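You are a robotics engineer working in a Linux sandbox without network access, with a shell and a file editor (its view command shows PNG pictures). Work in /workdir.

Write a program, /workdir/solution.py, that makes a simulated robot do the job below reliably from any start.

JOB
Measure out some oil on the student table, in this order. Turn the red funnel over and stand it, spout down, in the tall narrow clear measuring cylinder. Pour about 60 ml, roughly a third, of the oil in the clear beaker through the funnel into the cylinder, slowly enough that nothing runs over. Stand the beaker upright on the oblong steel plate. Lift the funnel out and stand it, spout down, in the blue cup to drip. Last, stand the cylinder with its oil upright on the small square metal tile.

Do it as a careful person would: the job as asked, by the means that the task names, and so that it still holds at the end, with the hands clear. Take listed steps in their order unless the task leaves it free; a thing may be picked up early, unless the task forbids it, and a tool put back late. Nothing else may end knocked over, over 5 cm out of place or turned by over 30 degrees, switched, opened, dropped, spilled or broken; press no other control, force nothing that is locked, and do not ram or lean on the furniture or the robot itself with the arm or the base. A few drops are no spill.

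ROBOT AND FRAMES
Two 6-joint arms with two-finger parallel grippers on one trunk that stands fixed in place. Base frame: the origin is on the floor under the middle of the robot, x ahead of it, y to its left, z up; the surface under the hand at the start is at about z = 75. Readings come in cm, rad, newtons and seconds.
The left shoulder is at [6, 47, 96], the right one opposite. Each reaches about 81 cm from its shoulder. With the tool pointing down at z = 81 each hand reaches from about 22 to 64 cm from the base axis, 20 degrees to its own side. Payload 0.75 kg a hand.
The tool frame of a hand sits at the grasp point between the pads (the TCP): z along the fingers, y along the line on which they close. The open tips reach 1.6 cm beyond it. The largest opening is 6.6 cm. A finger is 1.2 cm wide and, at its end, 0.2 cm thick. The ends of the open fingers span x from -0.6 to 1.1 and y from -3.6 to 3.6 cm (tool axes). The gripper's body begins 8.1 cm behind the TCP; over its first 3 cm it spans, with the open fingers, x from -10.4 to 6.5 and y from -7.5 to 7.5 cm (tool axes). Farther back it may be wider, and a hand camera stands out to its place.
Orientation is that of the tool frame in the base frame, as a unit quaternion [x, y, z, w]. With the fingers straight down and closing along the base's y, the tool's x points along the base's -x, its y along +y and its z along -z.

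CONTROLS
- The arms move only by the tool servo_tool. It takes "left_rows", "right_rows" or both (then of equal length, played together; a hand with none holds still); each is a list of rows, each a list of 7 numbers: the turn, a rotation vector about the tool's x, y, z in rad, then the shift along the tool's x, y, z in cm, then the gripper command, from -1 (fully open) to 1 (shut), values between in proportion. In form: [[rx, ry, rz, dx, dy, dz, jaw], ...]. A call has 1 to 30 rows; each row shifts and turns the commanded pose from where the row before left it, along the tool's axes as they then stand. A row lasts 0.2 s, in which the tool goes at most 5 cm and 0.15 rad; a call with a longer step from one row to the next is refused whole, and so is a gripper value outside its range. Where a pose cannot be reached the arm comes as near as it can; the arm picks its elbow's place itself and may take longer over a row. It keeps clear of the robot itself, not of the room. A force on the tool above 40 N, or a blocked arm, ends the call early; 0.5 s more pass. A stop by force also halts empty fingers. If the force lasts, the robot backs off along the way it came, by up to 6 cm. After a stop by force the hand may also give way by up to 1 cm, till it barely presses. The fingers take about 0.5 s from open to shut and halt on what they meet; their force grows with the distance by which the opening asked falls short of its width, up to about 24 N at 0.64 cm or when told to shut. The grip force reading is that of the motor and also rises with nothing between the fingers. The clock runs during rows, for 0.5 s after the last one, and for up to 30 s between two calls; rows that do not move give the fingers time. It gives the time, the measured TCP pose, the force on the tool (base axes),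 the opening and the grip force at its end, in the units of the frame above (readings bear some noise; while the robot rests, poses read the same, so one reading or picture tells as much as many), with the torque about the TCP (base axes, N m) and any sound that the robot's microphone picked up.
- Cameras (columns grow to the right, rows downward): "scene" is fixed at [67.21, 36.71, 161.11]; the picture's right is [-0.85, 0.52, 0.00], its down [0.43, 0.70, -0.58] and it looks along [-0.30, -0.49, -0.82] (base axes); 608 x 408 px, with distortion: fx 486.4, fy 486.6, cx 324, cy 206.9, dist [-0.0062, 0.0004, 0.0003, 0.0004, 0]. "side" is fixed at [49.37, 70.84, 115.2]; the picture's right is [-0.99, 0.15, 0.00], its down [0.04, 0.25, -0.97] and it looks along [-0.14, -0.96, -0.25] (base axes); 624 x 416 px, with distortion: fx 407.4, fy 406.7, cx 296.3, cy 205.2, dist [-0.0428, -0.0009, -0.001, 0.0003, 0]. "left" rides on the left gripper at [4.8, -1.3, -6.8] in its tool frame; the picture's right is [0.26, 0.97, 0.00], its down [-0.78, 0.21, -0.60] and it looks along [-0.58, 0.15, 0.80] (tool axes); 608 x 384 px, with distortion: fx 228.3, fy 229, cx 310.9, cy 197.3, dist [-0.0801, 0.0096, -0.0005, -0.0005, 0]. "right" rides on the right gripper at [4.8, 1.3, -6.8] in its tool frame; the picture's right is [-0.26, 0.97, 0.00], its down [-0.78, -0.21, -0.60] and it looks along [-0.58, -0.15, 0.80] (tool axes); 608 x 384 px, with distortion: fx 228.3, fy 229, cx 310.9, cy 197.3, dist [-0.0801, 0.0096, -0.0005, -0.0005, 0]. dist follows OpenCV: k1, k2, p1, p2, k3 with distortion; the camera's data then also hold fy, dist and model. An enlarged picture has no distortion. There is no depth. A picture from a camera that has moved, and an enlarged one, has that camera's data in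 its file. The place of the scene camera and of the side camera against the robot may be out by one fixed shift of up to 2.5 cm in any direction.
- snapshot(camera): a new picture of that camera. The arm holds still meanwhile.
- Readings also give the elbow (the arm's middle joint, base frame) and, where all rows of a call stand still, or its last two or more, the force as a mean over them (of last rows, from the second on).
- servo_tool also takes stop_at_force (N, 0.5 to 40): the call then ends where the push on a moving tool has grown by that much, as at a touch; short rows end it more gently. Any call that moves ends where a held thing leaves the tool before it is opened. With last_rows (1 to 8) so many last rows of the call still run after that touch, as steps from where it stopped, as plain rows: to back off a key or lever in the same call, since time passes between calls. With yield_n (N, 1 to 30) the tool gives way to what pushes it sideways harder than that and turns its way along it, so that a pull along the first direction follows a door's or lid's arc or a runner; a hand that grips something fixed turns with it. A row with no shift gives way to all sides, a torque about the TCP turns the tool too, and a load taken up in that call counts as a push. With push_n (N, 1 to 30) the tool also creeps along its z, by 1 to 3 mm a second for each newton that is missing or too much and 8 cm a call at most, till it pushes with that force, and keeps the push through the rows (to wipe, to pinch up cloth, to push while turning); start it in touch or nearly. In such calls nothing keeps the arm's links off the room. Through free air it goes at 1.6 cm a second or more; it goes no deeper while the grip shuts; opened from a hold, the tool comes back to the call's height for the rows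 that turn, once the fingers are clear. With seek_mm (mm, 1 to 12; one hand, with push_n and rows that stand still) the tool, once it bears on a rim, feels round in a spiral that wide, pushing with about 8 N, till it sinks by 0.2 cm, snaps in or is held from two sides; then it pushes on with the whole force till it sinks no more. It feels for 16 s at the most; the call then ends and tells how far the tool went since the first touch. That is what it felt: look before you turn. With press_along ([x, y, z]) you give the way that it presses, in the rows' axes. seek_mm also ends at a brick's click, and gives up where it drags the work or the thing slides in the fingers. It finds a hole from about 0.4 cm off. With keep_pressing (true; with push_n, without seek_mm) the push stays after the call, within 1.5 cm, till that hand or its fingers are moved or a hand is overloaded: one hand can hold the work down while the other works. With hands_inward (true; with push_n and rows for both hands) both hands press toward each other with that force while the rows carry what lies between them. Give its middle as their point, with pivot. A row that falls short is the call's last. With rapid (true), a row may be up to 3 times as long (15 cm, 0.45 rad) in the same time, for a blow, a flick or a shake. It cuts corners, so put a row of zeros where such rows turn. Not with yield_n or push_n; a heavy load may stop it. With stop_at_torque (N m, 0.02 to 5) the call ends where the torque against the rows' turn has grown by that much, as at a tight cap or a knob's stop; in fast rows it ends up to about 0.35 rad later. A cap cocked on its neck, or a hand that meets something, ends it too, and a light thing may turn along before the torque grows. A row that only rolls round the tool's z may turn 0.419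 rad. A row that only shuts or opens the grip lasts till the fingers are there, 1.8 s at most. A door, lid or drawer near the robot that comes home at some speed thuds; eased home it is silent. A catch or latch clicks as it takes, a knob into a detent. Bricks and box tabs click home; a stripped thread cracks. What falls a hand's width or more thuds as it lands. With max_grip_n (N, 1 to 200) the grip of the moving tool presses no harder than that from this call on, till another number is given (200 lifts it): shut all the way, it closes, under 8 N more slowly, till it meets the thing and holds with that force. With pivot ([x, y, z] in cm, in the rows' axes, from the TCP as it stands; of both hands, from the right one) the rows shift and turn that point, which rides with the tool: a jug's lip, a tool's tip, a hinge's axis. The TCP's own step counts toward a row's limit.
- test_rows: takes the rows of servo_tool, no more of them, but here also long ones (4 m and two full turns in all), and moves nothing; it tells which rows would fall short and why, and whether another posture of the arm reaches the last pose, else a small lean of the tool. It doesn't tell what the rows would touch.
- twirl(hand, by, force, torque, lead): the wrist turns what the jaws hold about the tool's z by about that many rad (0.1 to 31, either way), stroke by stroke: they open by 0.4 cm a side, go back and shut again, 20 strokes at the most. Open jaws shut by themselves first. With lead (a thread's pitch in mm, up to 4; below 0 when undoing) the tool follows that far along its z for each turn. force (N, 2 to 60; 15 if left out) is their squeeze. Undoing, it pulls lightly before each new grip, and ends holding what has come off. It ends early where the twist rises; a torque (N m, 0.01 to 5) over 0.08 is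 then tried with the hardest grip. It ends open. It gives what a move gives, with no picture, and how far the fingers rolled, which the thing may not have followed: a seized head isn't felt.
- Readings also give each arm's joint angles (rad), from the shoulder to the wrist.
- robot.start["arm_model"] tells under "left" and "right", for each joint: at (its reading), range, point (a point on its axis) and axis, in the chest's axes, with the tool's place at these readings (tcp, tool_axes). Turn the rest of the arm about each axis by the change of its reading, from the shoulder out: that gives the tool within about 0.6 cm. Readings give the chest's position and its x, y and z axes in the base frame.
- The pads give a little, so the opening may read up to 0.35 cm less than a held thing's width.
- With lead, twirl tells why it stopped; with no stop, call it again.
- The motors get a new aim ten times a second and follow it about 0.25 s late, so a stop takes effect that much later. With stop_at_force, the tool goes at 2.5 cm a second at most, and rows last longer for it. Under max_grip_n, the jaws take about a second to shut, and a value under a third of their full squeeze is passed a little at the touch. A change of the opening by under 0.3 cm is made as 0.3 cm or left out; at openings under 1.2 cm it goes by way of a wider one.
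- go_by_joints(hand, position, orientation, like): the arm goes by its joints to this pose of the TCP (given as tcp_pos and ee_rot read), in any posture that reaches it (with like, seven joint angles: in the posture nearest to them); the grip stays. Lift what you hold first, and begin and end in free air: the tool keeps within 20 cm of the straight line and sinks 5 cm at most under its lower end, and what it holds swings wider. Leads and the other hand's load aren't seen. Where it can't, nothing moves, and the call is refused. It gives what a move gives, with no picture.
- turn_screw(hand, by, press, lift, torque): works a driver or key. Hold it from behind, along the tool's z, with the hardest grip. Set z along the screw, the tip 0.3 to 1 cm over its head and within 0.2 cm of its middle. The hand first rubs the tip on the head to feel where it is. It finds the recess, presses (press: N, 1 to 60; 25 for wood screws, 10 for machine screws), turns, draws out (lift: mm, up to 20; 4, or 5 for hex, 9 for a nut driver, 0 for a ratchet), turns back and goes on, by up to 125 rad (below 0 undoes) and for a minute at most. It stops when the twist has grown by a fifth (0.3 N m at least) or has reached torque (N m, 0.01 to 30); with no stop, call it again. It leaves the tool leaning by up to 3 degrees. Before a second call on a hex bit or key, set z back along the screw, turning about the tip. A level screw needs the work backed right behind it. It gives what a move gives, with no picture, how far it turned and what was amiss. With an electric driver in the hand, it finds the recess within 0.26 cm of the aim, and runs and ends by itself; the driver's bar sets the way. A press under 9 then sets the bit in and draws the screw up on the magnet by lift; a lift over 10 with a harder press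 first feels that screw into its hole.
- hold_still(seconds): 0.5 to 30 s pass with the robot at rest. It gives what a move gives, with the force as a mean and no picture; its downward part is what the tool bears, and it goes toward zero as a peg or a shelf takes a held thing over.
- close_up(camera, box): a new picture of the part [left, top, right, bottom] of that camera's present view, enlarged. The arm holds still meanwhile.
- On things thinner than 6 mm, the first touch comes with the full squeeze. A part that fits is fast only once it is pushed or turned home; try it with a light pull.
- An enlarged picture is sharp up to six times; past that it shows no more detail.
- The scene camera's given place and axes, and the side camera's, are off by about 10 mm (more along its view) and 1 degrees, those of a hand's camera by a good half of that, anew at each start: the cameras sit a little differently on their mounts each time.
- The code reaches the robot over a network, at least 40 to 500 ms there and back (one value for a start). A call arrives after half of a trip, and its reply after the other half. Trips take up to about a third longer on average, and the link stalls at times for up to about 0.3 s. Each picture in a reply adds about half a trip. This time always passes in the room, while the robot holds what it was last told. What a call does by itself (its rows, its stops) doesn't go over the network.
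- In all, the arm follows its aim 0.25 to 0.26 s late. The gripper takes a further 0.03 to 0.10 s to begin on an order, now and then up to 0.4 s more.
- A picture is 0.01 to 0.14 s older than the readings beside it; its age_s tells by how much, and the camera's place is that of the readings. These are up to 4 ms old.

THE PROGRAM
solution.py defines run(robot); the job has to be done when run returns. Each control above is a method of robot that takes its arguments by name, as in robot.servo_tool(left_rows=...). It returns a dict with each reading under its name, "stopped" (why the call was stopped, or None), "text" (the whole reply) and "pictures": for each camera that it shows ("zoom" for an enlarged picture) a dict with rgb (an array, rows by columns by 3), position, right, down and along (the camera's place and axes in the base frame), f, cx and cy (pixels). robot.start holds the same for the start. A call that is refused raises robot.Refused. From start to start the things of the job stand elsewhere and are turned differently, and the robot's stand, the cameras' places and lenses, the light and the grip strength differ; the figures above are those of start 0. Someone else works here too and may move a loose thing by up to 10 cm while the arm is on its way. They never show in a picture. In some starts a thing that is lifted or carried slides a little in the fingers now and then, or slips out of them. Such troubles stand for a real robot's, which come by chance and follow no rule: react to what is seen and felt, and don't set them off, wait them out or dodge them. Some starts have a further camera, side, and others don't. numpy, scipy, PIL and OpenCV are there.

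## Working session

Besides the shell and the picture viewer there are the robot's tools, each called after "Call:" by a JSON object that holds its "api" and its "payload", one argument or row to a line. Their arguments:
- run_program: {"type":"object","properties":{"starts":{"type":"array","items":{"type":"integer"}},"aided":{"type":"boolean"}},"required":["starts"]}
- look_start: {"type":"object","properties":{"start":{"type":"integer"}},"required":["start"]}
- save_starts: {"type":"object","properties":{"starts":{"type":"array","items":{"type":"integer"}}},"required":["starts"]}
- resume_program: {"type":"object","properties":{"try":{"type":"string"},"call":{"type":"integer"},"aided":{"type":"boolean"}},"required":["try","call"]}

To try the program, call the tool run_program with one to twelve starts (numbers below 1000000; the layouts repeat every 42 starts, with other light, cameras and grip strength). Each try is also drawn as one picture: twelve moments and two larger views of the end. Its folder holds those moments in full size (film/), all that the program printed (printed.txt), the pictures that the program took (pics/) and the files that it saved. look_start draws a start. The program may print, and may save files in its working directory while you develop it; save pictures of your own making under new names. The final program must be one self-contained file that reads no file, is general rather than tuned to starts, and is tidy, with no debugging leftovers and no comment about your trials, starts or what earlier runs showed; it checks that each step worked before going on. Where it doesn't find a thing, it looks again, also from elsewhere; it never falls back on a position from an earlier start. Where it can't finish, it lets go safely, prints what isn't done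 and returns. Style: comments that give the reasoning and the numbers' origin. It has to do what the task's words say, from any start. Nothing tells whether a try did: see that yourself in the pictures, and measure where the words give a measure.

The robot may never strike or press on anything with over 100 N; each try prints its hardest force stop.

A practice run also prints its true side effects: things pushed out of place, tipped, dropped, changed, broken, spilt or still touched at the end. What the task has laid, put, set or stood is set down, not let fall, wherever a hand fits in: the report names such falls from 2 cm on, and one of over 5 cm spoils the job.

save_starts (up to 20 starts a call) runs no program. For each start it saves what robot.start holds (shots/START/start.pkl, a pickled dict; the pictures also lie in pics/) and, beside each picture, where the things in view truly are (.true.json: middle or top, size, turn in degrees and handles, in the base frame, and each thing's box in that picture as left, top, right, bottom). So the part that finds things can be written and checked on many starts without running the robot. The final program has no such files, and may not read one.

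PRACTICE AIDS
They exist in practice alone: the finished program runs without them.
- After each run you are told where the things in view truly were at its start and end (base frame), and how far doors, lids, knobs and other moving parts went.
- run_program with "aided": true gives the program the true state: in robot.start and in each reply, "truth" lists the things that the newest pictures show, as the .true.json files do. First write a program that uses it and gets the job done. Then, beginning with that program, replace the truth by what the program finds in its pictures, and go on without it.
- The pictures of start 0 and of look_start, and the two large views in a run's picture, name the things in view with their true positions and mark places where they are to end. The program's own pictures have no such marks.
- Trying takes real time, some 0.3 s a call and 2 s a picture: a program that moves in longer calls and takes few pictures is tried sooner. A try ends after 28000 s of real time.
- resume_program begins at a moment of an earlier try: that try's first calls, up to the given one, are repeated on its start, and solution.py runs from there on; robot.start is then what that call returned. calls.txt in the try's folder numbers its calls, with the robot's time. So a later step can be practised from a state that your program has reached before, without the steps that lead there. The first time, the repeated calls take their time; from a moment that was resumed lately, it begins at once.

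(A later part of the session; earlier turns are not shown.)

```bash
cd /workdir; cat src/p0* src/p1_geometry.py src/p2_arm.py 2>/dev/null
```

```text
import itertools

import cv2
import numpy as np
from scipy.sparse.csgraph import dijkstra
from scipy.spatial.transform import Rotation


class Trouble(Exception):
    """A step cannot be done as things stand."""


# ---------------------------------------------------------------------------
# Poses and arm kinematics.  Lengths are in cm, angles in rad.  A pose is a
# 4 x 4 matrix, and all helpers also take stacks of them.
# ---------------------------------------------------------------------------

X, Y, Z = 0, 1, 2
UP = np.array([0.0, 0.0, 1.0])


def shift(x=0.0, y=0.0, z=0.0):
    x, y, z = np.broadcast_arrays(x, y, z)
    T = np.tile(np.eye(4), x.shape + (1, 1))
    T[..., 0, 3], T[..., 1, 3], T[..., 2, 3] = x, y, z
    return T


def at(point):
    return shift(*np.moveaxis(np.asarray(point, float), -1, 0))


def turn(axis, angle):
    T = np.tile(np.eye(4), np.shape(angle) + (1, 1))
    i, j = (axis + 1) % 3, (axis + 2) % 3
    T[..., i, i] = T[..., j, j] = np.cos(angle)
    T[..., j, i] = np.sin(angle)
    T[..., i, j] = -np.sin(angle)
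    return T


def invert(T):
    out = np.zeros_like(T)
    out[..., :3, :3] = np.swapaxes(T[..., :3, :3], -1, -2)
    out[..., :3, 3] = -(out[..., :3, :3] @ T[..., :3, 3:])[..., 0]
    out[..., 3, 3] = 1
    return out


def apply(T, points):
    return points @ np.swapaxes(T[..., :3, :3], -1, -2) + T[..., None, :3, 3]


def to_pose(v):
    """Pose from six numbers: a shift and a rotation vector."""
    v = np.asarray(v, float)
    T = at(v[..., :3])
    T[..., :3, :3] = Rotation.from_rotvec(v[..., 3:].reshape(-1, 3)).as_matrix().reshape(v.shape[:-1] + (3, 3))
    return T


def to_six(T):
    spin = Rotation.from_matrix(T[..., :3, :3].reshape(-1, 3, 3)).as_rotvec()
    return np.concatenate([T[..., :3, 3], spin.reshape(T.shape[:-2] + (3,))], -1)


def length(v):
    return np.sqrt(np.sum(np.square(v), -1))


def unit(v):
    return v / np.maximum(length(v), 1e-9)[..., None]


def wrap(angle):
    return (angle + np.pi) % (2 * np.pi) - np.pi


def bearing(v):
    return np.arctan2(v[..., 1], v[..., 0])


def aim(heading, dip):
    """Tool axes with the fingers along that heading, dipping that much, closing level, camera below."""
    return turn(Z, heading) @ turn(Y, np.pi / 2 + np.asarray(dip))


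# Link lengths and joint ranges as in robot.start["arm_model"]; the upper arm has a 6 cm crank.
HANDS = ("left", "right")
OTHER = {"left": "right", "right": "left"}
SIDE = {"left": 1, "right": -1}
SHOULDER = {hand: np.array([6.0, 47.0 * SIDE[hand], 96.0]) for hand in HANDS}
UPPER_ARM, FOREARM, HAND_LENGTH, CRANK = 30.594, 30.0, 19.97, np.arctan2(6, 30)
# The ranges less about 0.13, the room that calibration and sag need.  The wrist bend stops at
# 1.85, since near its upper end the hand meets the forearm.
JOINT_LOW = np.array([-2.9, -1.6, 0.22, -2.92, -1.70, -2.92])
JOINT_HIGH = np.array([2.9, 1.16, 2.95, 2.92, 1.85, 2.92])


def links(hand, q):
    """Poses of the elbow, the wrist and the tool for the six joint angles q."""
    q = np.moveaxis(np.asarray(q, float), -1, 0)
    sign = -SIDE[hand]
    elbow = at(SHOULDER[hand]) @ turn(Z, sign * q[0]) @ turn(Y, q[1] + CRANK) @ shift(z=UPPER_ARM)
    wrist = elbow @ turn(Y, q[2] - CRANK) @ shift(z=FOREARM) @ turn(Z, sign * q[3])
    return elbow, wrist, wrist @ turn(Y, q[4]) @ turn(Z, sign * q[5]) @ shift(z=HAND_LENGTH)


def forward(hand, q):
    return links(hand, q)[2]


def inverse(hand, T, bend):
    """Elbow-up joint angles for the tool pose T with the wrist bent to the side bend (+1 or -1); NaN if too far."""
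    sign = -SIDE[hand]
    wrist = T[..., :3, 3] - HAND_LENGTH * T[..., :3, 2] - SHOULDER[hand]
    cos = (length(wrist) ** 2 - UPPER_ARM ** 2 - FOREARM ** 2) / (2 * UPPER_ARM * FOREARM)
    elbow = np.arccos(np.clip(cos, -1, 1))
    lean = (np.arctan2(length(wrist[..., :2]), wrist[..., 2])
            - np.arctan2(FOREARM * np.sin(elbow), UPPER_ARM + FOREARM * np.cos(elbow)))
    W = invert(turn(Z, bearing(wrist)) @ turn(Y, lean + elbow)) @ T
    q = np.stack([sign * bearing(wrist), lean - CRANK, elbow + CRANK,
                  sign * np.arctan2(bend * W[..., 1, 2], bend * W[..., 0, 2]),
                  bend * np.arccos(np.clip(W[..., 2, 2], -1, 1)),
                  sign * np.arctan2(bend * W[..., 2, 1], -bend * W[..., 2, 0])], -1)
    return np.where((np.abs(cos) < 1)[..., None], q, np.nan)


def joint_room(q):
    """How far the worst joint is from the end of its range; negative outside it or out of reach."""
    return np.nan_to_num(np.minimum(q - JOINT_LOW, JOINT_HIGH - q).min(-1), nan=-1.0)


# ---------------------------------------------------------------------------
# Driving an arm
# ---------------------------------------------------------------------------

FULL_OPENING = 6.6
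# The soft joints stay behind their command by a part that grows with the weight they bear and by
# a part from friction, against the way they last moved.  Both were fitted to commanded less
# measured angles (rad; the load is in units of 30 cm of lever on the forearm's weight).
SAG = np.array([0.0, 0.011, 0.007, 0.017, 0.010, 0.0])
FRICTION = np.array([0.0035, 0.007, 0.008, 0.004, 0.0045, 0.004])
FRICTION_PER_LOAD = np.array([0.0, 0.0065, 0.001, 0.0, 0.0, 0.0])
# Joint travel in one 0.2 s row at full pace; with it the tool stays under 5 cm and 0.15 rad a row.
ROW_TRAVEL = np.array([0.06, 0.06, 0.07, 0.12, 0.12, 0.14])


def weight_load(hand, q):
    """The slope of the arm's potential energy along each joint."""
    def energy(q):
        elbow, wrist, tool = links(hand, q)
        return (0.6 * elbow[..., 2, 3] + wrist[..., 2, 3] + 12 * tool[..., 2, 2] - tool[..., 2, 0]) / 30
    return (energy(q[..., None, :] + 1e-4 * np.eye(6)) - energy(q)[..., None]) / 1e-4


class Arm:
    """Makes one arm follow paths given in joint readings."""

    def __init__(self, robot, hand):
        self.robot, self.hand = robot, hand
        self.read(robot.start)
        self.goal = self.q.copy()       # where the readings should be
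        self.command = self.q.copy()    # what the motors are told for that
        self.play = np.zeros(6)         # the side of its friction band each joint is on, -1 to 1
        self.trim = np.zeros(6)         # what the lag model misses at present, as with a load
        self.jaw = -1.0

    def read(self, reply):
        self.q = np.delete(np.array(reply[self.hand + "_joint angles"], float), 2)  # the third is a dummy
        self.opening = reply[self.hand + "_gripper_width"]

    def jump(self, q):
        """Goes to q by the robot's own joint move, which also makes the commanded pose known."""
        T = forward(self.hand, q)
        self.read(self.robot.go_by_joints(
            hand=self.hand, position=T[:3, 3].tolist(), like=np.insert(q, 2, 0.0).tolist(),
            orientation=Rotation.from_matrix(T[:3, :3]).as_quat().tolist()))
        self.command, self.goal = np.array(q, float), self.q.copy()
        self.play, self.trim = np.zeros(6), np.zeros(6)

    def send(self, commands, jaw):
        """Plays joint commands as rows, with these jaw values."""
        commands = np.column_stack([np.vstack([self.command, commands]), np.append(self.jaw, jaw + 0 * commands[:, 0])])
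        while True:
            poses = forward(self.hand, commands[:, :6])
            steps = to_six(invert(poses[:-1]) @ poses[1:])
            long = np.flatnonzero((length(steps[:, :3]) > 4.9) | (length(steps[:, 3:]) > 0.147))
            if not len(long):
                break
            commands = np.insert(commands, long + 1, (commands[long] + commands[long + 1]) / 2, 0)
        rows = np.column_stack([steps[:, 3:], steps[:, :3], commands[1:, 6]])
        for part in np.array_split(np.arange(len(rows)), np.ceil(len(rows) / 30)):
            reply = self.robot.servo_tool(**{self.hand + "_rows": rows[part].tolist()})
            self.read(reply)
            self.command, self.jaw = commands[part[-1] + 1, :6], rows[part[-1], 6]
            if reply["stopped"] or np.abs(self.q - self.command).max() > 0.2:
                self.jump(self.q)
                raise Trouble(f"the {self.hand} arm was stopped ({reply['stopped'] or 'it fell short'})")

    def follow(self, path, pace=1.0):
        """Moves through the joint angles in path, from rest to rest; pace 1 is about 20 cm/s at the most."""
        path = np.vstack([self.goal, path])
        moves = to_six(invert(forward(self.hand, path[:-1])) @ forward(self.hand, path[1:]))
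        rows = np.max([np.abs(np.diff(path, axis=0) / ROW_TRAVEL).max(1),
                       length(moves[:, :3]) / 4.0, length(moves[:, 3:]) / 0.12], axis=0)
        clock = np.concatenate([[0], np.cumsum(rows + 1e-9)]) / pace
        # The robot rests between calls, so each call eases in and out, which takes 1.5 times the rows.
        calls = int(np.ceil(clock[-1] / 18))
        count = int(np.ceil(1.5 * clock[-1] / calls)) + 1
        ease = np.arange(1, count + 1) / count
        ease = ease ** 2 * (3 - 2 * ease)
        for call in range(calls):
            times = (call + ease) * clock[-1] / calls
            goals = np.column_stack([np.interp(times, clock, joint) for joint in path.T])
            commands = []
            for goal, load in zip(goals, weight_load(self.hand, goals)):
                # A joint that turns back has crossed its band after 0.004 rad; one that stands keeps its side.
                self.play = np.clip(self.play + (goal - self.goal) / 0.002, -1, 1)
                self.goal = goal
                friction = FRICTION + FRICTION_PER_LOAD * np.abs(load)
                commands.append(goal + SAG * load + friction * self.play + self.trim)
            self.send(np.array(commands), self.jaw)

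    def miss(self):
        """How far the tool rests from its goal, in cm; 0.1 rad counts as 1 cm."""
        error = to_six(invert(forward(self.hand, self.q)) @ forward(self.hand, self.goal))
        return length(error[:3]) + 10 * length(error[3:])

    def settle(self, within=0.2):
        """Trims away what is left of the lag.  Only for free air: against a contact it would press."""
        for _ in range(3):
            if self.miss() < within:
                return
            goal, error = self.goal, self.goal - self.q
            # Joints that fell short need more trim; those that overshot also cross their band.
            self.trim = np.clip(self.trim + 0.8 * error, -0.04, 0.04)
            self.goal = goal - np.where(np.abs(error) > 0.002, error, 0)
            self.follow(goal[None], 0.3)

    def grip(self, opening, rows):
        """Brings the fingers to that opening over so many rows; 0 shuts them on what they meet."""
        jaws = np.linspace(self.jaw, 1 - 2 * opening / FULL_OPENING, rows + 1)[1:]
        jaws = np.concatenate([jaws, jaws[-1:], jaws[-1:]])
        self.send(np.tile(self.command, (len(jaws), 1)), jaws)
```

```bash
cd /workdir; cat src/p3_shapes.py
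```

```text
# ---------------------------------------------------------------------------
# The things and the robot as shapes.  Sizes were measured on enlarged pictures.
# A thing's origin is the middle of its foot (the funnel's: of its mouth), z along its axis.
# ---------------------------------------------------------------------------

TABLE = 75.0
# Round things as (height, radius) along their axis.
PROFILE = {
    "funnel": np.array([[0.0, 5.73], [0.63, 5.68], [7.25, 0.8], [12.45, 0.57]]),
    "cylinder": np.array([[0.0, 2.16], [17.0, 2.57]]),
    "beaker": np.array([[0.0, 2.95], [9.0, 3.28]]),
    "cup": np.array([[0.0, 3.25], [9.0, 3.52]]),
}
# Flat things as half length, half width and thickness.
SLAB = {"plate": (7.0, 3.5, 1.2), "tile": (3.2, 3.2, 0.9)}
THINGS = (*PROFILE, *SLAB)
GLASSES = ("cylinder", "beaker")
WALL, FLOOR = 0.15, 0.25  # thickness of the glass
# The funnel comes to rest where its cone is as wide as the vessel's inner rim: its mouth is then this high.
FUNNEL_REST = {"cylinder": 22.05, "cup": 12.85}
TAB_MIDDLE = 6.8  # the funnel's 2 x 2 cm tab lies in the plane of its mouth

# Each kind of outline is an edge in one mix of red, green and blue, higher inside the thing.  The
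# "red" and "grey" mixes are zero on the orange wood, lit or shaded, so shadows make no edges in them.
MIXES = {"red": (1.0, -1.4, 0.0), "blue": (-0.6, 0.0, 0.6), "grey": (-1.0, 0.0, 1.7), "black": (-0.15, -0.15, -0.15)}
# Glass and oil draw whatever lies behind them toward a colour, as measured across their edges.
# With it goes the weight of hue against lightness: glass mostly pales the wood, oil darkens it.
HAZES = {"glass": ((112, 110, 106), 1.5), "oil": ((108, 92, 62), 0.3)}
TINTS = (*MIXES, *HAZES)
TINT = {name: index for index, name in enumerate(TINTS)}


def radius(name, height):
    return np.interp(height, *PROFILE[name].T)


def ring(r, z, angles):
    """Points on a circle about the axis, with their tangents."""
    cos, sin = np.cos(angles), np.sin(angles)
    return np.stack([r * cos, r * sin, z + 0 * cos], -1), np.stack([-sin, cos, 0 * cos], -1)


def frustum_outline(low, high, eye, counts, tint):
    """The outline of a cut cone seen from eye, with so many points on its low rim, each flank and its high rim.

    Gives points, directions (the inside lies to their right in the picture), tints and whether
    each point is on the outline.
    """
    (z0, r0), (z1, r1) = low, high
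    toward = bearing(eye)[..., None]
    graze = ((r0 + (r1 - r0) * (eye[..., 2] - z0) / (z1 - z0)) / np.maximum(length(eye[..., :2]), 1e-6))[..., None]
    parts = []
    for side in (1, -1):
        angle = toward + side * np.arccos(np.clip(graze, -1, 1))
        a, b = ring(r0, z0, angle)[0], ring(r1, z1, angle)[0]
        points = a + ((np.arange(counts[1]) + 0.5) / max(counts[1], 1))[:, None] * (b - a)
        parts.append((points, -side * unit(b - a) + 0 * points, (np.abs(graze) < 1) & (points[..., 0] < np.inf)))
    for z, r, count, outward in ((z0, r0, counts[0], -1), (z1, r1, counts[2], 1)):
        angles = 2 * np.pi * (np.arange(count) + 0.5) / max(count, 1)
        points, tangents = ring(r, z, toward + angles)
        end_seen = (eye[..., 2:] - z) * outward > 0
        parts.append((points, tangents * np.where(end_seen, -outward, outward)[..., None],
                      (np.cos(angles) > graze) != end_seen))
    points, directions, shown = (np.concatenate(p, eye.ndim - 1) for p in zip(*parts))
    return points, directions, np.full(shown.shape, TINT[tint]), shown


def polyline_outline(corners, counts, eye, tint):
    """Outline points along straight edges, for the same use as frustum_outline."""
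    points, directions = [], []
    for a, b, count in zip(corners[:-1], corners[1:], counts):
        points.append(a + ((np.arange(count) + 1) / (count + 1))[:, None] * (b - a))
        directions.append(np.tile(unit(b - a), (count, 1)))
    points, directions = np.vstack(points), np.vstack(directions)
    shape = eye.shape[:-1] + points.shape
    return (np.broadcast_to(points, shape), np.broadcast_to(directions, shape),
            np.full(shape[:-1], TINT[tint]), np.ones(shape[:-1], bool))


def finger_outline(opening, eye):
    """The edges of both V-shaped fingers that their own camera sees, in the tool frame."""
    parts = []
    for side in (1, -1):
        y = opening / 2
        corners = np.array([[-1.88, y + 0.44, -2.9], [-0.29, y, 1.6], [0.66, y, 1.6],
                            [0.67, y + 0.25, 1.6], [1.40, y + 1.71, -1.9]]) * [1, side, 1]
        parts.append(polyline_outline(corners[::side], [16, 4, 0, 16][::side], eye, "black"))
    return parts


def outline(name, eye, fill=0.0, density=1.0):
    """The outline of a thing seen from eye (in the thing's frame); fill is the height of its oil."""
    def counts(*numbers):
        return [int(np.ceil(n * density)) for n in numbers]

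    if name == "fingers":
        parts = finger_outline(fill, eye)
    elif name in SLAB:
        a, b, top = SLAB[name]
        # The edges are rounded, so the top face seems to end a little below the top.
        corners = np.array([[a, b, 0], [a, -b, 0], [-a, -b, 0], [-a, b, 0], [a, b, 0]]) + (top - 0.13) * UP
        parts = [polyline_outline(corners, counts(10, 16 if a > b else 10) * 2, eye, "grey")]
    elif name == "funnel":
        mouth, band, neck, tip = PROFILE[name]
        parts = [frustum_outline(mouth, band, eye, counts(44, 0, 44), "red"),
                 frustum_outline(band, neck, eye, counts(0, 12, 0), "red"),
                 frustum_outline(neck, tip, eye, counts(0, 8, 6), "red")]
    elif name == "cup":
        parts = [frustum_outline(*PROFILE[name], eye, counts(28, 12, 28), "blue")]
    elif fill < 1:
        parts = [frustum_outline(*PROFILE[name], eye, counts(24, 20, 24), "glass")]
    else:
        bottom, level = ((z, radius(name, z) - WALL) for z in (FLOOR, fill))
        rim = PROFILE[name][-1]
        parts = [frustum_outline(bottom, level, eye, counts(28, 2 * fill, 20), "oil"),
                 frustum_outline((fill, radius(name, fill)), rim, eye, counts(0, rim[0] - fill, 20), "glass")]
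    return tuple(np.concatenate(p, eye.ndim - 1) for p in zip(*parts))


def gripper_spheres(opening):
    """Spheres (x, y, z, radius) that cover a hand, in its tool frame; the first ten are the fingers."""
    y = opening / 2
    finger = np.array([[0.15, y + 0.15, 1.2, 0.55], [0.1, y + 0.55, 0.0, 0.95], [-0.1, y + 1.1, -2.0, 1.5],
                       [-0.25, y + 1.7, -4.5, 2.2], [0.0, y + 2.0, -7.0, 2.5]])
    rail = [[0.0, y, -10.0, 2.5] for y in (-5.5, -1.8, 1.8, 5.5)]
    rest = [[4.6, -1.3, -8.5, 2.1], [4.6, 1.3, -8.5, 2.1], [-8.0, 0.0, -11.5, 3.3], [-4.0, 0.0, -11.5, 3.3],
            [0.0, 0.0, -13.5, 3.7], [0.0, 0.0, -17.0, 3.7]]
    return np.vstack([finger, finger * [1, -1, 1, 1], rail, rest])


def moved_spheres(T, spheres):
    centres = apply(T, spheres[:, :3])
    return np.concatenate([centres, np.broadcast_to(spheres[:, 3:], centres.shape[:-1] + (1,))], -1)


def arm_spheres(hand, q, opening):
    """Spheres that cover the hand, the forearm and the upper arm, in the base frame."""
    elbow, wrist, tool = links(hand, q)
    forearm = np.array([[0, 0, -z, 3.8] for z in np.linspace(0, FOREARM, 7)])
    upper = np.array([[0, 0, -z, 5.0] for z in np.linspace(6, UPPER_ARM, 4)])
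    return np.concatenate([moved_spheres(tool, gripper_spheres(opening)), moved_spheres(wrist, forearm),
                           moved_spheres(elbow, upper)], -2)


def distance_to(name, points):
    """About how far points (in the thing's frame) lie outside it, as if it were solid."""
    if name in SLAB:
        a, b, top = SLAB[name]
        out = np.abs(points - top / 2 * UP) - [a, b, top / 2]
        return length(np.maximum(out, 0)) + np.minimum(out.max(-1), 0)
    z, profile = points[..., 2], PROFILE[name]
    side = length(points[..., :2]) - radius(name, z)
    if name == "funnel":
        side = side * 0.81  # the cosine of the cone's 36 degrees
    end = np.maximum(-z, z - profile[-1, 0])
    return np.hypot(np.maximum(side, 0), np.maximum(end, 0)) + np.minimum(np.maximum(side, end), 0)


def behind_fingers(eye, points, opening):
    """Whether a hand's own fingers, two wedges that widen backward, hide points from its camera (tool frame)."""
    rays = points - eye
    steps = np.minimum(np.linspace(3, 13, 41), length(rays)[..., None])
    x, y, z = np.moveaxis(eye + unit(rays)[..., None, :] * steps[..., None], -1, 0)
    back, out = 1.6 - z, np.abs(y) - opening / 2
    return ((back > -0.15) & (x > -0.45 - 0.354 * back) & (x < 0.85 + 0.22 * back)
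            & (out > -0.12 + 0.097 * back) & (out < 0.45 + 0.5 * back)).any(-1)


def behind_spheres(points, eyes, spheres):
    """Whether spheres hide each of the points from each of the eyes."""
    rays, centres = eyes[..., None, :] - points, spheres[:, :3] - points[:, None]
    along = np.einsum("...pi,psi->...ps", unit(rays), centres)
    nearest = np.clip(along, 0, length(rays)[..., None])
    return (np.sum(centres ** 2, -1) - 2 * along * nearest + nearest ** 2 < spheres[:, 3] ** 2).any(-1)


def gap_between(a, b):
    """The least distance between the spheres b and each set of spheres in the stack a."""
    squares = np.sum(a[..., :3] ** 2, -1)[..., None] + np.sum(b[:, :3] ** 2, -1) - 2 * a[..., :3] @ b[:, :3].T
    return (np.sqrt(np.maximum(squares, 0)) - a[..., 3:] - b[:, 3]).min((-1, -2))


LEVELS = np.arange(FLOOR, 9.0, 0.02)


def volumes(name):
    """The millilitres in an upright vessel at each of LEVELS."""
    return 0.02 * np.cumsum(np.pi * (radius(name, LEVELS) - WALL) ** 2)


def beaker_holds(tilt):
    """The millilitres that stay in the beaker at this tilt: each slice keeps a segment of its circle."""
    r = radius("beaker", LEVELS) - WALL
    cut = np.arccos(np.clip((r[-1] - (9.0 - LEVELS) / np.tan(np.maximum(tilt, 1e-3))[..., None]) / r, -1, 1))
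    return 0.02 * np.sum(r ** 2 * (cut - np.sin(cut) * np.cos(cut)), -1)
```

```bash
cd /workdir; cat src/p4_vision.py
```

```text
# ---------------------------------------------------------------------------
# Seeing: outlines are fitted to edges in the hand cameras' pictures
# ---------------------------------------------------------------------------

def camera_pose(picture):
    u, _, v = np.linalg.svd(np.column_stack([picture["right"], picture["down"], picture["along"]]))
    T = at(picture["position"])
    T[:3, :3] = u @ v
    return T


def sample(image, pixels):
    """Values of a picture at pixel positions (any shape, two numbers each), interpolated."""
    flat = pixels.reshape(-1, pixels.shape[-2], 2).astype(np.float32)
    values = cv2.remap(image, flat[..., 0], flat[..., 1], cv2.INTER_LINEAR, borderMode=cv2.BORDER_CONSTANT)
    return values.reshape(pixels.shape[:-1] + image.shape[2:])


def shades(rgb, weight):
    """Colours as their lightness and, with this weight, two hues that a shadow leaves alone."""
    light = rgb.mean(-1, keepdims=True)
    return np.concatenate([light, rgb @ np.float32([[1, 0.5], [0, -1], [-1, 0.5]]) * (130 * weight / (light + 20))], -1)


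class View:
    """A picture from a hand's camera, with the readings that belong to it."""

    # Change of tint per pixel, as a share of the local brightness, that counts as a clear edge;
    # the grain of the wood and of the cameras stays under a third of it.
    CLEAR_EDGE = 0.045

    def __init__(self, hand, picture, q, openings, mount):
        self.hand, self.q, self.openings = hand, q, openings
        # The arm may have crept a little since its joints were read; the picture's own pose tells.
        self.creep = invert(forward(hand, q[hand])) @ camera_pose(picture) @ invert(mount)
        self.focal = np.array([picture["f"], picture.get("fy", picture["f"])])
        self.centre = np.array([picture["cx"], picture["cy"]])
        self.distortion = picture.get("dist", np.zeros(5))
        self.rgb = np.asarray(picture["rgb"], np.float32)
        self.brightness = cv2.GaussianBlur(self.rgb.mean(2), (0, 0), 4) + 30
        black = cv2.GaussianBlur(self.rgb.max(2), (0, 0), 1) < 42
        self.clear = 1 - cv2.dilate(black.astype(np.float32), np.ones((3, 3)))
        self.cache = {}

    def project(self, points):
        """Pixels of points given in the camera's frame."""
        xy = points[..., :2] / np.maximum(points[..., 2:], 0.1)
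        x, y = xy[..., 0], xy[..., 1]
        r2 = np.minimum(x * x + y * y, 4.0)
        k1, k2, p1, p2, k3 = self.distortion
        gain = 1 + r2 * (k1 + r2 * (k2 + r2 * k3))
        return np.stack([x * gain + 2 * p1 * x * y + p2 * (r2 + 2 * x * x),
                         y * gain + 2 * p2 * x * y + p1 * (r2 + 2 * y * y)], -1) * self.focal + self.centre

    def inside(self, pixels):
        return np.all((pixels > 3) & (pixels < np.array(self.rgb.shape[1::-1]) - 4), -1)

    def trace(self, T, points, directions):
        """Pixels and inward normals of an outline whose thing has the pose T in the camera's frame."""
        pixels = self.project(apply(T, points))
        along = unit(self.project(apply(T, points + 0.01 * directions)) - pixels)
        return pixels, np.stack([-along[..., 1], along[..., 0]], -1)

    def gradient(self, tint, scale=1.0):
        """Slope of a tint over the picture, for edges that many pixels wide, in units of a clear edge."""
        scale, name = 1.4 ** round(np.log(scale) / np.log(1.4)), TINTS[tint]
        if (name, scale) not in self.cache:
            rgb = cv2.GaussianBlur(self.rgb, (0, 0), 0.9 * scale)
            if name in MIXES:
                value, clear = rgb @ np.float32(MIXES[name]), self.CLEAR_EDGE * self.brightness
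            else:
                # Glass halves the distance to its colour, so an edge is judged by that distance.
                colour, weight = HAZES[name]
                distance = length(shades(rgb, weight) - shades(np.float32(colour), weight))
                value, clear = -distance, 2 * self.CLEAR_EDGE * (distance + 40)
            self.cache[name, scale] = np.dstack([cv2.Sobel(value, -1, *way) * (scale / 8 / clear) for way in ((1, 0), (0, 1))])
        return self.cache[name, scale]

    def edge_field(self, tint, blur):
        """Edge directions, weak and strong edges counted alike, spread over blur pixels."""
        blur = 1.5 ** round(np.log(blur) / np.log(1.5))
        if (tint, blur) not in self.cache:
            slope = self.gradient(tint)
            size = length(slope)
            # Each edge is scaled by its own peak, so a strong one gets no wider than a weak one.
            field = slope / np.maximum(cv2.dilate(size, np.ones((7, 7))), 1)[..., None]
            if tint != TINT["black"]:
                field = field * self.clear[..., None]
            self.cache[tint, blur] = cv2.GaussianBlur(field, (0, 0), blur) * np.float32(np.hypot(1, blur / 1.4))
        return self.cache[tint, blur]

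    def support(self, pixels, normals, tints, blur):
        """For each outline point, about 1 where an edge of its tint runs the right way through it."""
        total = np.zeros(pixels.shape[:-1], np.float32)
        tints = tints.reshape(-1, tints.shape[-1])[0]
        for tint in np.unique(tints):
            of = tints == tint
            total[..., of] = np.sum(sample(self.edge_field(tint, blur), pixels[..., of, :]) * normals[..., of, :], -1)
        return total

    def nearest_edges(self, pixels, normals, tints, reach, scale):
        """Offsets along the normals to the best edge within reach, and whether there is one, in units of scale pixels."""
        steps, normals = np.arange(-reach - 1, reach + 1.01, 0.5), scale * normals
        lines = pixels[:, None] + steps[:, None] * normals[:, None]
        aside = np.stack([normals[:, 1], -normals[:, 0]], -1)[:, None]
        slope = np.zeros(lines.shape)
        for tint in np.unique(tints):
            of = tints == tint
            slope[of] = np.mean([sample(self.gradient(tint, scale), (lines + k * aside)[of]) for k in (-1.5, 0, 1.5)], 0)
        across = np.sum(slope * normals[:, None], -1) / scale
        before, here, after = across[:, :-2], across[:, 1:-1], across[:, 2:]
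        # An edge is a peak of the slope that runs within 35 degrees of the outline.
        peak = (here >= before) & (here > after) & (here > 0.35) & (here > 0.82 * length(slope[:, 1:-1]))
        merit = peak * np.sqrt(np.abs(here)) * np.exp(-0.5 * (steps[1:-1] / reach) ** 2)
        best = np.arange(len(pixels)), merit.argmax(1)
        bend = np.minimum(before[best] - 2 * here[best] + after[best], -1e-9)
        return steps[1:-1][best[1]] + np.clip(0.25 * (before[best] - after[best]) / bend, -0.5, 0.5), peak[best]


class Fit:
    """The pose of one thing in one picture, from a guess T (camera frame) with the covariance spread."""

    def __init__(self, view, name, fill, T, spread, in_sight):
        self.view, self.name, self.fill, self.guess, self.in_sight = view, name, fill, T, in_sight
        self.change, self.spread = np.zeros(6), spread
        self.seen = self.matched = 0
        self.share = 0.0  # of the outline, the part in sight
        if self.place():
            self.search(spread)
            self.refine(spread)

    @property
    def quality(self):
        """Of the outline in sight, the part that lies on edges."""
        return self.matched / (self.seen + 4)

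    def place(self):
        """Lays the outline at the present estimate; False if too little of it is in sight."""
        T = self.guess @ to_pose(self.change)
        points, directions, tints, shown = outline(self.name, invert(T)[:3, 3], self.fill)
        pixels, normals = self.view.trace(T, points, directions)
        seen, shown = self.in_sight(T, points, shown)
        seen &= self.view.inside(pixels)
        self.seen, self.share = int(seen.sum()), seen.sum() / max(shown.sum(), 1)
        points, self.pixels, self.normals, self.tints = points[seen], pixels[seen], normals[seen], tints[seen]
        if self.seen < 12:
            return False
        nudged = self.guess @ to_pose(self.change + 1e-4 * np.eye(6))
        self.motion = np.moveaxis(self.view.project(apply(nudged, points)) - self.pixels, 0, -1) / 1e-4
        self.across = np.einsum("ni,nij->nj", self.normals, self.motion)
        # The shapes are true to about 0.7 mm; seen from near that is more than a pixel.
        self.tolerance = max(1.0, 0.07 * self.view.focal[0] / np.median(apply(T, points)[:, 2]))
        if self.name in GLASSES:  # their edges are soft and double
            self.tolerance *= 1.4
        return True

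    def search(self, prior):
        """Tries poses all over the guess's spread on blurred edges, narrowing down round by round."""
        draws = np.random.default_rng(0).standard_normal((1500, 6))
        draws[0] = 0
        spread, stiffness = prior, np.linalg.inv(prior)
        for _ in range(4):
            scatter = np.sqrt(np.mean(np.sum(self.across @ spread * self.across, 1)))
            if scatter < self.tolerance:
                return
            blur = max(1.0, scatter / 6)
            steps = 1.3 * draws @ np.linalg.cholesky(spread).T
            pixels = self.pixels + np.einsum("nij,kj->kni", self.motion, steps)
            changes = self.change + steps
            score = self.view.support(pixels, self.normals, self.tints, blur).clip(-0.3, 1).mean(1)
            self.change = changes[np.argmax(score - 0.008 * np.sum(changes @ stiffness * changes, 1))]
            spread = np.linalg.inv(np.linalg.inv(spread) + self.across.T @ self.across / (self.seen * blur ** 2))
            if not self.place():
                return

    def refine(self, prior):
        """Draws the outline onto the nearest edges by robust least squares."""
        stiffness = np.linalg.inv(prior)
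        for reach in (4.0, 3.0, 2.0, 2.0):
            if not self.place():
                self.matched = 0
                return
            offsets, found = self.view.nearest_edges(self.pixels, self.normals, self.tints, reach, self.tolerance)
            offsets = offsets * self.tolerance
            step = np.zeros(6)
            for _ in range(3):
                misses = (offsets - self.across @ step) / self.tolerance
                # Neighbouring points share their errors, so six of them count as one of half a tolerance.
                weights = found / (1 + (3 * misses / reach) ** 2) / (6 * (0.5 * self.tolerance) ** 2)
                self.spread = np.linalg.inv(stiffness + self.across.T * weights @ self.across)
                step = self.spread @ (self.across.T @ (weights * offsets) - stiffness @ self.change)
            self.change = self.change + step
        self.hits = found & (np.abs(offsets - self.across @ step) < 1.3 * self.tolerance)
        self.matched = int(self.hits.sum())


class World:
    """What is known of the arms' errors and of where the things are, as one Kalman filter.

    The hands truly lie up to 6 degrees from where they are read.  Steady offsets of the joints and
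    of the arm's foot explain that to about 2 mm; the rest ("slack") changes with the posture.  Every
    outline that is fitted improves these together with the camera mounts and the things' poses.
    """

    SLACK = np.array([0.002, 0.003, 0.003, 0.005, 0.005, 0.005])
    DOUBT = {"joints": [0.012, 0.012, 0.015, 0.045, 0.045, 0.045], "slack": SLACK, "foot": [0.5, 0.5, 0.4],
             "mount": [0.4, 0.4, 0.7, 0.008, 0.008, 0.008]}

    # Doubt about a thing known to stand upright on a level top, per cm of doubt about its place.
    STANDING = np.array([1.0, 1.0, 0.03, 0.003, 0.003, 0.15])
    TAB_ANGLES = np.radians(np.arange(0, 360, 7.5))

    def __init__(self, mounts):
        self.mounts = mounts
        self.index, doubts = {}, []
        for key, doubt in [((hand, part), doubt) for hand in HANDS for part, doubt in self.DOUBT.items()] \
                + [(name, np.ones(6)) for name in THINGS]:
            self.index[key] = np.arange(len(doubts), len(doubts) + len(doubt))
            doubts.extend(doubt)
        self.x, self.P = np.zeros(len(doubts)), np.diag(np.square(doubts))
        self.q = {}        # the joint readings that the slack belongs to
        self.anchor = {}   # each thing's pose in the base frame or its holder's, which x then changes
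        self.holder = {}
        self.fill = {"beaker": 6.0, "cylinder": 0.0}  # the height of the oil
        self.tab_votes = np.zeros(len(self.TAB_ANGLES))

    # -- poses for a state x (or a stack of states) --

    def offsets(self, hand, x=None):
        x = self.x if x is None else x
        return x[..., self.index[hand, "joints"]] + x[..., self.index[hand, "slack"]]

    def foot(self, hand):
        return self.x[self.index[hand, "foot"]]

    def tool(self, hand, x=None, view=None):
        x = self.x if x is None else x
        q = (self.q if view is None else view.q)[hand]
        T = at(x[..., self.index[hand, "foot"]]) @ forward(hand, q + self.offsets(hand, x))
        return T @ view.creep if view is not None and view.hand == hand else T

    def camera(self, view, x=None):
        x = self.x if x is None else x
        return self.tool(view.hand, x, view) @ self.mounts[view.hand] @ to_pose(x[..., self.index[view.hand, "mount"]])

    def pose(self, name, x=None, view=None):
        x = self.x if x is None else x
        if name == "fingers":
            return self.tool(view.hand, x, view)
        T = self.anchor[name] @ to_pose(x[..., self.index[name]])
        return self.tool(self.holder[name], x, view) @ T if name in self.holder else T

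    def place(self, name):
        return self.pose(name)[:3, 3]

    def linearise(self, pose_of):
        """A pose that depends on the state, and how it changes with it (in its own frame)."""
        T = pose_of(self.x)
        return T, to_six(invert(T) @ pose_of(self.x + 1e-5 * np.eye(len(self.x)))).T / 1e-5

    # -- changes --

    def arm_at(self, hand, q):
        """Takes new readings; the farther the arm has gone, the less of its slack is still known."""
        keep = np.exp(-np.abs(q - self.q.get(hand, q)).max() / 0.5)
        i = self.index[hand, "slack"]
        self.x[i] *= keep
        self.P[i] *= keep
        self.P[:, i] *= keep
        self.P[i, i] += (1 - keep ** 2) * self.SLACK ** 2
        self.q[hand] = q

    def put(self, name, T, doubt):
        """Starts a thing afresh at the pose T."""
        i = self.index[name]
        self.anchor[name], self.x[i], self.P[i], self.P[:, i] = T, 0, 0, 0
        self.holder.pop(name, None)
        self.loosen(name, doubt)

    def loosen(self, name, doubt):
        i = self.index[name]
        self.P[i, i] += np.square(doubt)

    def hand_over(self, name, hand):
        """From now on the thing moves with that hand, or with none."""
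        def pose_of(x):
            return self.pose(name, x) if hand is None else invert(self.tool(hand, x)) @ self.pose(name, x)
        i, F = self.index[name], np.eye(len(self.x))
        self.anchor[name], F[i] = self.linearise(pose_of)
        self.x[i], self.P = 0, F @ self.P @ F.T
        self.holder.pop(name, None)
        if hand is not None:
            self.holder[name] = hand

    # -- pictures --

    def sight_test(self, view, name, own_gap=-0.1):
        """A function that tells which outline points of the thing nothing hides in this view."""
        camera, other = self.camera(view), OTHER[view.hand]
        to_tool = invert(self.tool(view.hand, view=view)) @ camera
        arm = arm_spheres(other, view.q[other] + self.offsets(other), view.openings[other])
        arm = moved_spheres(invert(camera) @ at(self.foot(other)), arm + [0, 0, 0, 0.2])
        solids = [(n, invert(self.pose(n, view=view)) @ camera) for n in PROFILE
                  if n in self.anchor and n not in (name, "cylinder")]

        def in_sight(T, points, shown):
            if name == "fingers":
                return shown.copy(), shown
            points = apply(T, points)
            far, rays = length(points)[:, None], unit(points)

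            def along(distances, frame):
                return apply(frame, rays[:, None] * distances[..., None])

            if name == "funnel":  # where red lies before or behind red there is no edge
                shown = shown & (distance_to(name, along(far + np.linspace(-12, 12, 49), invert(T))).min(1) > own_gap)
            seen = shown & ~behind_spheres(points, np.zeros(3), arm)
            for solid, frame in solids:
                middle = rays @ apply(invert(frame), 5 * UP[None])[0]
                distances = np.minimum(middle[:, None] + np.linspace(-8, 8, 25), far)
                seen &= distance_to(solid, along(distances, frame)).min(1) > 0.1
            return seen & ~behind_fingers(to_tool[:3, 3], apply(to_tool, points), view.openings[view.hand]), shown
        return in_sight

    def fit(self, view, name, doubt=0.0):
        """Fits the thing in this view, allowing for that much more doubt about its pose than the filter has."""
        T, H = self.linearise(lambda x: invert(self.camera(view, x)) @ self.pose(name, x, view))
        spread = H @ self.P @ H.T + np.diag(np.square(doubt + np.zeros(6)) + 1e-8)
        fill = view.openings[view.hand] if name == "fingers" else self.fill.get(name, 0.0)
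        fit = Fit(view, name, fill, T, spread, self.sight_test(view, name))
        fit.H, fit.prior, fit.doubt = H, spread, doubt
        return fit

    def accept(self, fit):
        if np.any(fit.doubt):
            self.loosen(fit.name, fit.doubt)
        # The fit's spread is the prior's narrowed by the picture, and its change answers to both.
        told = np.linalg.inv(fit.spread) - np.linalg.inv(fit.prior)
        gain = self.P @ fit.H.T @ np.linalg.inv(np.eye(6) + told @ fit.H @ self.P @ fit.H.T)
        self.x = self.x + gain @ np.linalg.solve(fit.spread, fit.change)
        self.P = self.P - gain @ told @ fit.H @ self.P
        self.P = (self.P + self.P.T) / 2

    def support(self, views, name, poses, blur, density):
        """For each of many poses of a thing, the mean support for its outline over the views that show it."""
        total, weights = 0.0, 0.0
        for view in views:
            T = invert(self.camera(view)) @ poses
            points, directions, tints, shown = outline(name, invert(T)[:, :3, 3], self.fill.get(name, 0.0), density)
            pixels, normals = view.trace(T, points, directions)
            weight = shown * sample(view.clear, pixels) / shown.sum(1, keepdims=True)
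            total += np.sum(view.support(pixels, normals, tints, blur).clip(-0.3, 1) * weight, 1)
            weights += weight.sum(1)
        return total / (weights + 0.2 + 0.1 * len(views))

    def candidates(self, views, name, fallen=False):
        """The likeliest resting poses of a thing, with their support, best first; fallen: the funnel on its side."""
        places = shift(*np.mgrid[20:82:1.0, -42:46:1.0].reshape(2, -1), TABLE)  # all that the arms can reach
        free = np.ones(len(places), bool)
        for other in set(self.anchor) - set(self.holder) - {name}:
            distance = distance_to(other, apply(invert(self.pose(other)), places[:, :3, 3]))
            if (other in SLAB) == (name in SLAB):
                free &= distance > 2
            elif other in SLAB:
                places[distance < 0.1, 2, 3] += SLAB[other][2]
        # On its side the funnel rests on its rim and its tip, with its axis 22.5 degrees off level.
        rest = shift(z=5.29) @ turn(Y, np.radians(112.5)) if fallen else np.eye(4)
        yaws = np.arange(0, 360, 15) if fallen else {"plate": np.arange(0, 180, 12), "tile": np.arange(0, 90, 15)}.get(name, [0])
        places, turns = places[free], turn(Z, np.radians(yaws))
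        support = np.array([self.support(views, name, places @ T @ rest, 2.2, 0.35) for T in turns])
        poses, support = places @ turns[support.argmax(0)], support.max(0)
        steps = np.arange(-0.75, 0.8, 0.25)
        nudges = np.array([shift(dx, dy) @ turn(Z, yaw) @ rest for dx in steps for dy in steps
                           for yaw in (steps / 6 if len(yaws) > 1 else [0.0])])
        found = []
        for _ in range(4):
            best = poses[support.argmax()]
            support[length(poses[:, :3, 3] - best[:3, 3]) < 3] = -1
            fine = self.support(views, name, best @ nudges, 1.0, 1.0)
            found.append((fine.max(), best @ nudges[fine.argmax()]))
        return sorted(found, key=lambda candidate: -candidate[0])

    def gauge_beaker(self, views):
        """Finds how high the oil stands in the beaker, to a few millimetres."""
        def support(fill):
            self.fill["beaker"] = fill
            return self.support(views, "beaker", self.pose("beaker")[None], 1.0, 1.0)[0]
        self.fill["beaker"] = max(np.arange(4.5, 7.8, 0.25), key=support)

    def vote_on_tab(self, view):
        """Notes where around the funnel's mouth there is red beyond the rim, and where there is none."""
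        T = invert(self.camera(view)) @ self.pose("funnel", view=view)
        if abs(unit(invert(T)[:3, 3])[2]) < 0.3:  # seen edge on, the tab is too thin to show
            return
        points = ring(TAB_MIDDLE + 0.2, 0.1, self.TAB_ANGLES)[0]
        pixels = view.project(apply(T, points))
        seen = self.sight_test(view, "funnel", 0.4)(T, points, view.inside(pixels))[0]
        colours = sample(view.rgb, pixels[None])[0]
        self.tab_votes += seen * np.where(colours[:, 0] > 1.9 * colours[:, 1] + 8, 1, -1)

    def tab_places(self):
        """The angles about the funnel's axis at which its tab may be."""
        best = self.tab_votes.max()
        return self.TAB_ANGLES[self.tab_votes >= (0.5 * best if best > 0 else best)]


def oil_level(before, view, T, known):
    """The height of the oil in the cylinder, from what has changed since the picture before, when it was known.

    T is the cylinder's pose in the camera's frame.  Seen from above, a level splits the cylinder's
    picture into the oil's side, the oil's top and unchanged glass; the best split is the level.
    """
    eye = invert(T)[:3, 3]
    heights, angles = np.arange(FLOOR, 14.0, 0.05)[:, None], bearing(eye) + np.linspace(-1.1, 1.1, 31)
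    front = ring(radius("cylinder", heights) - WALL, heights, angles)[0]
    rays = front - eye
    # A ray that enters the round wall leaves it again after a chord, at this height.
    back = heights - 2 * rays[..., 2] * np.sum(front[..., :2] * rays[..., :2], -1) / np.sum(rays[..., :2] ** 2, -1)
    pixels = view.project(apply(T, front))
    change = np.log(cv2.GaussianBlur(view.rgb + 20, (0, 0), 2) / cv2.GaussianBlur(before.rgb + 20, (0, 0), 2))
    change -= np.median(change[::4, ::4], (0, 1))  # the exposure differs from picture to picture
    # Grain and moving shadows change a colour's logarithm by under 0.1, oil by 0.35 and more.
    change = np.minimum(length(sample(change, pixels)), 0.35) - 0.1
    seen = view.inside(pixels) & ((back > known) | (known <= FLOOR))

    def score(level):
        parts = seen & (heights < level), seen & (heights >= level) & (back < level)
        return sum(max(change[part].sum(), 0) ** 2 / (part.sum() + 30) for part in parts)
    level = max(LEVELS[LEVELS >= known], key=score, default=known)
    return level if score(level) > 2 else known
```

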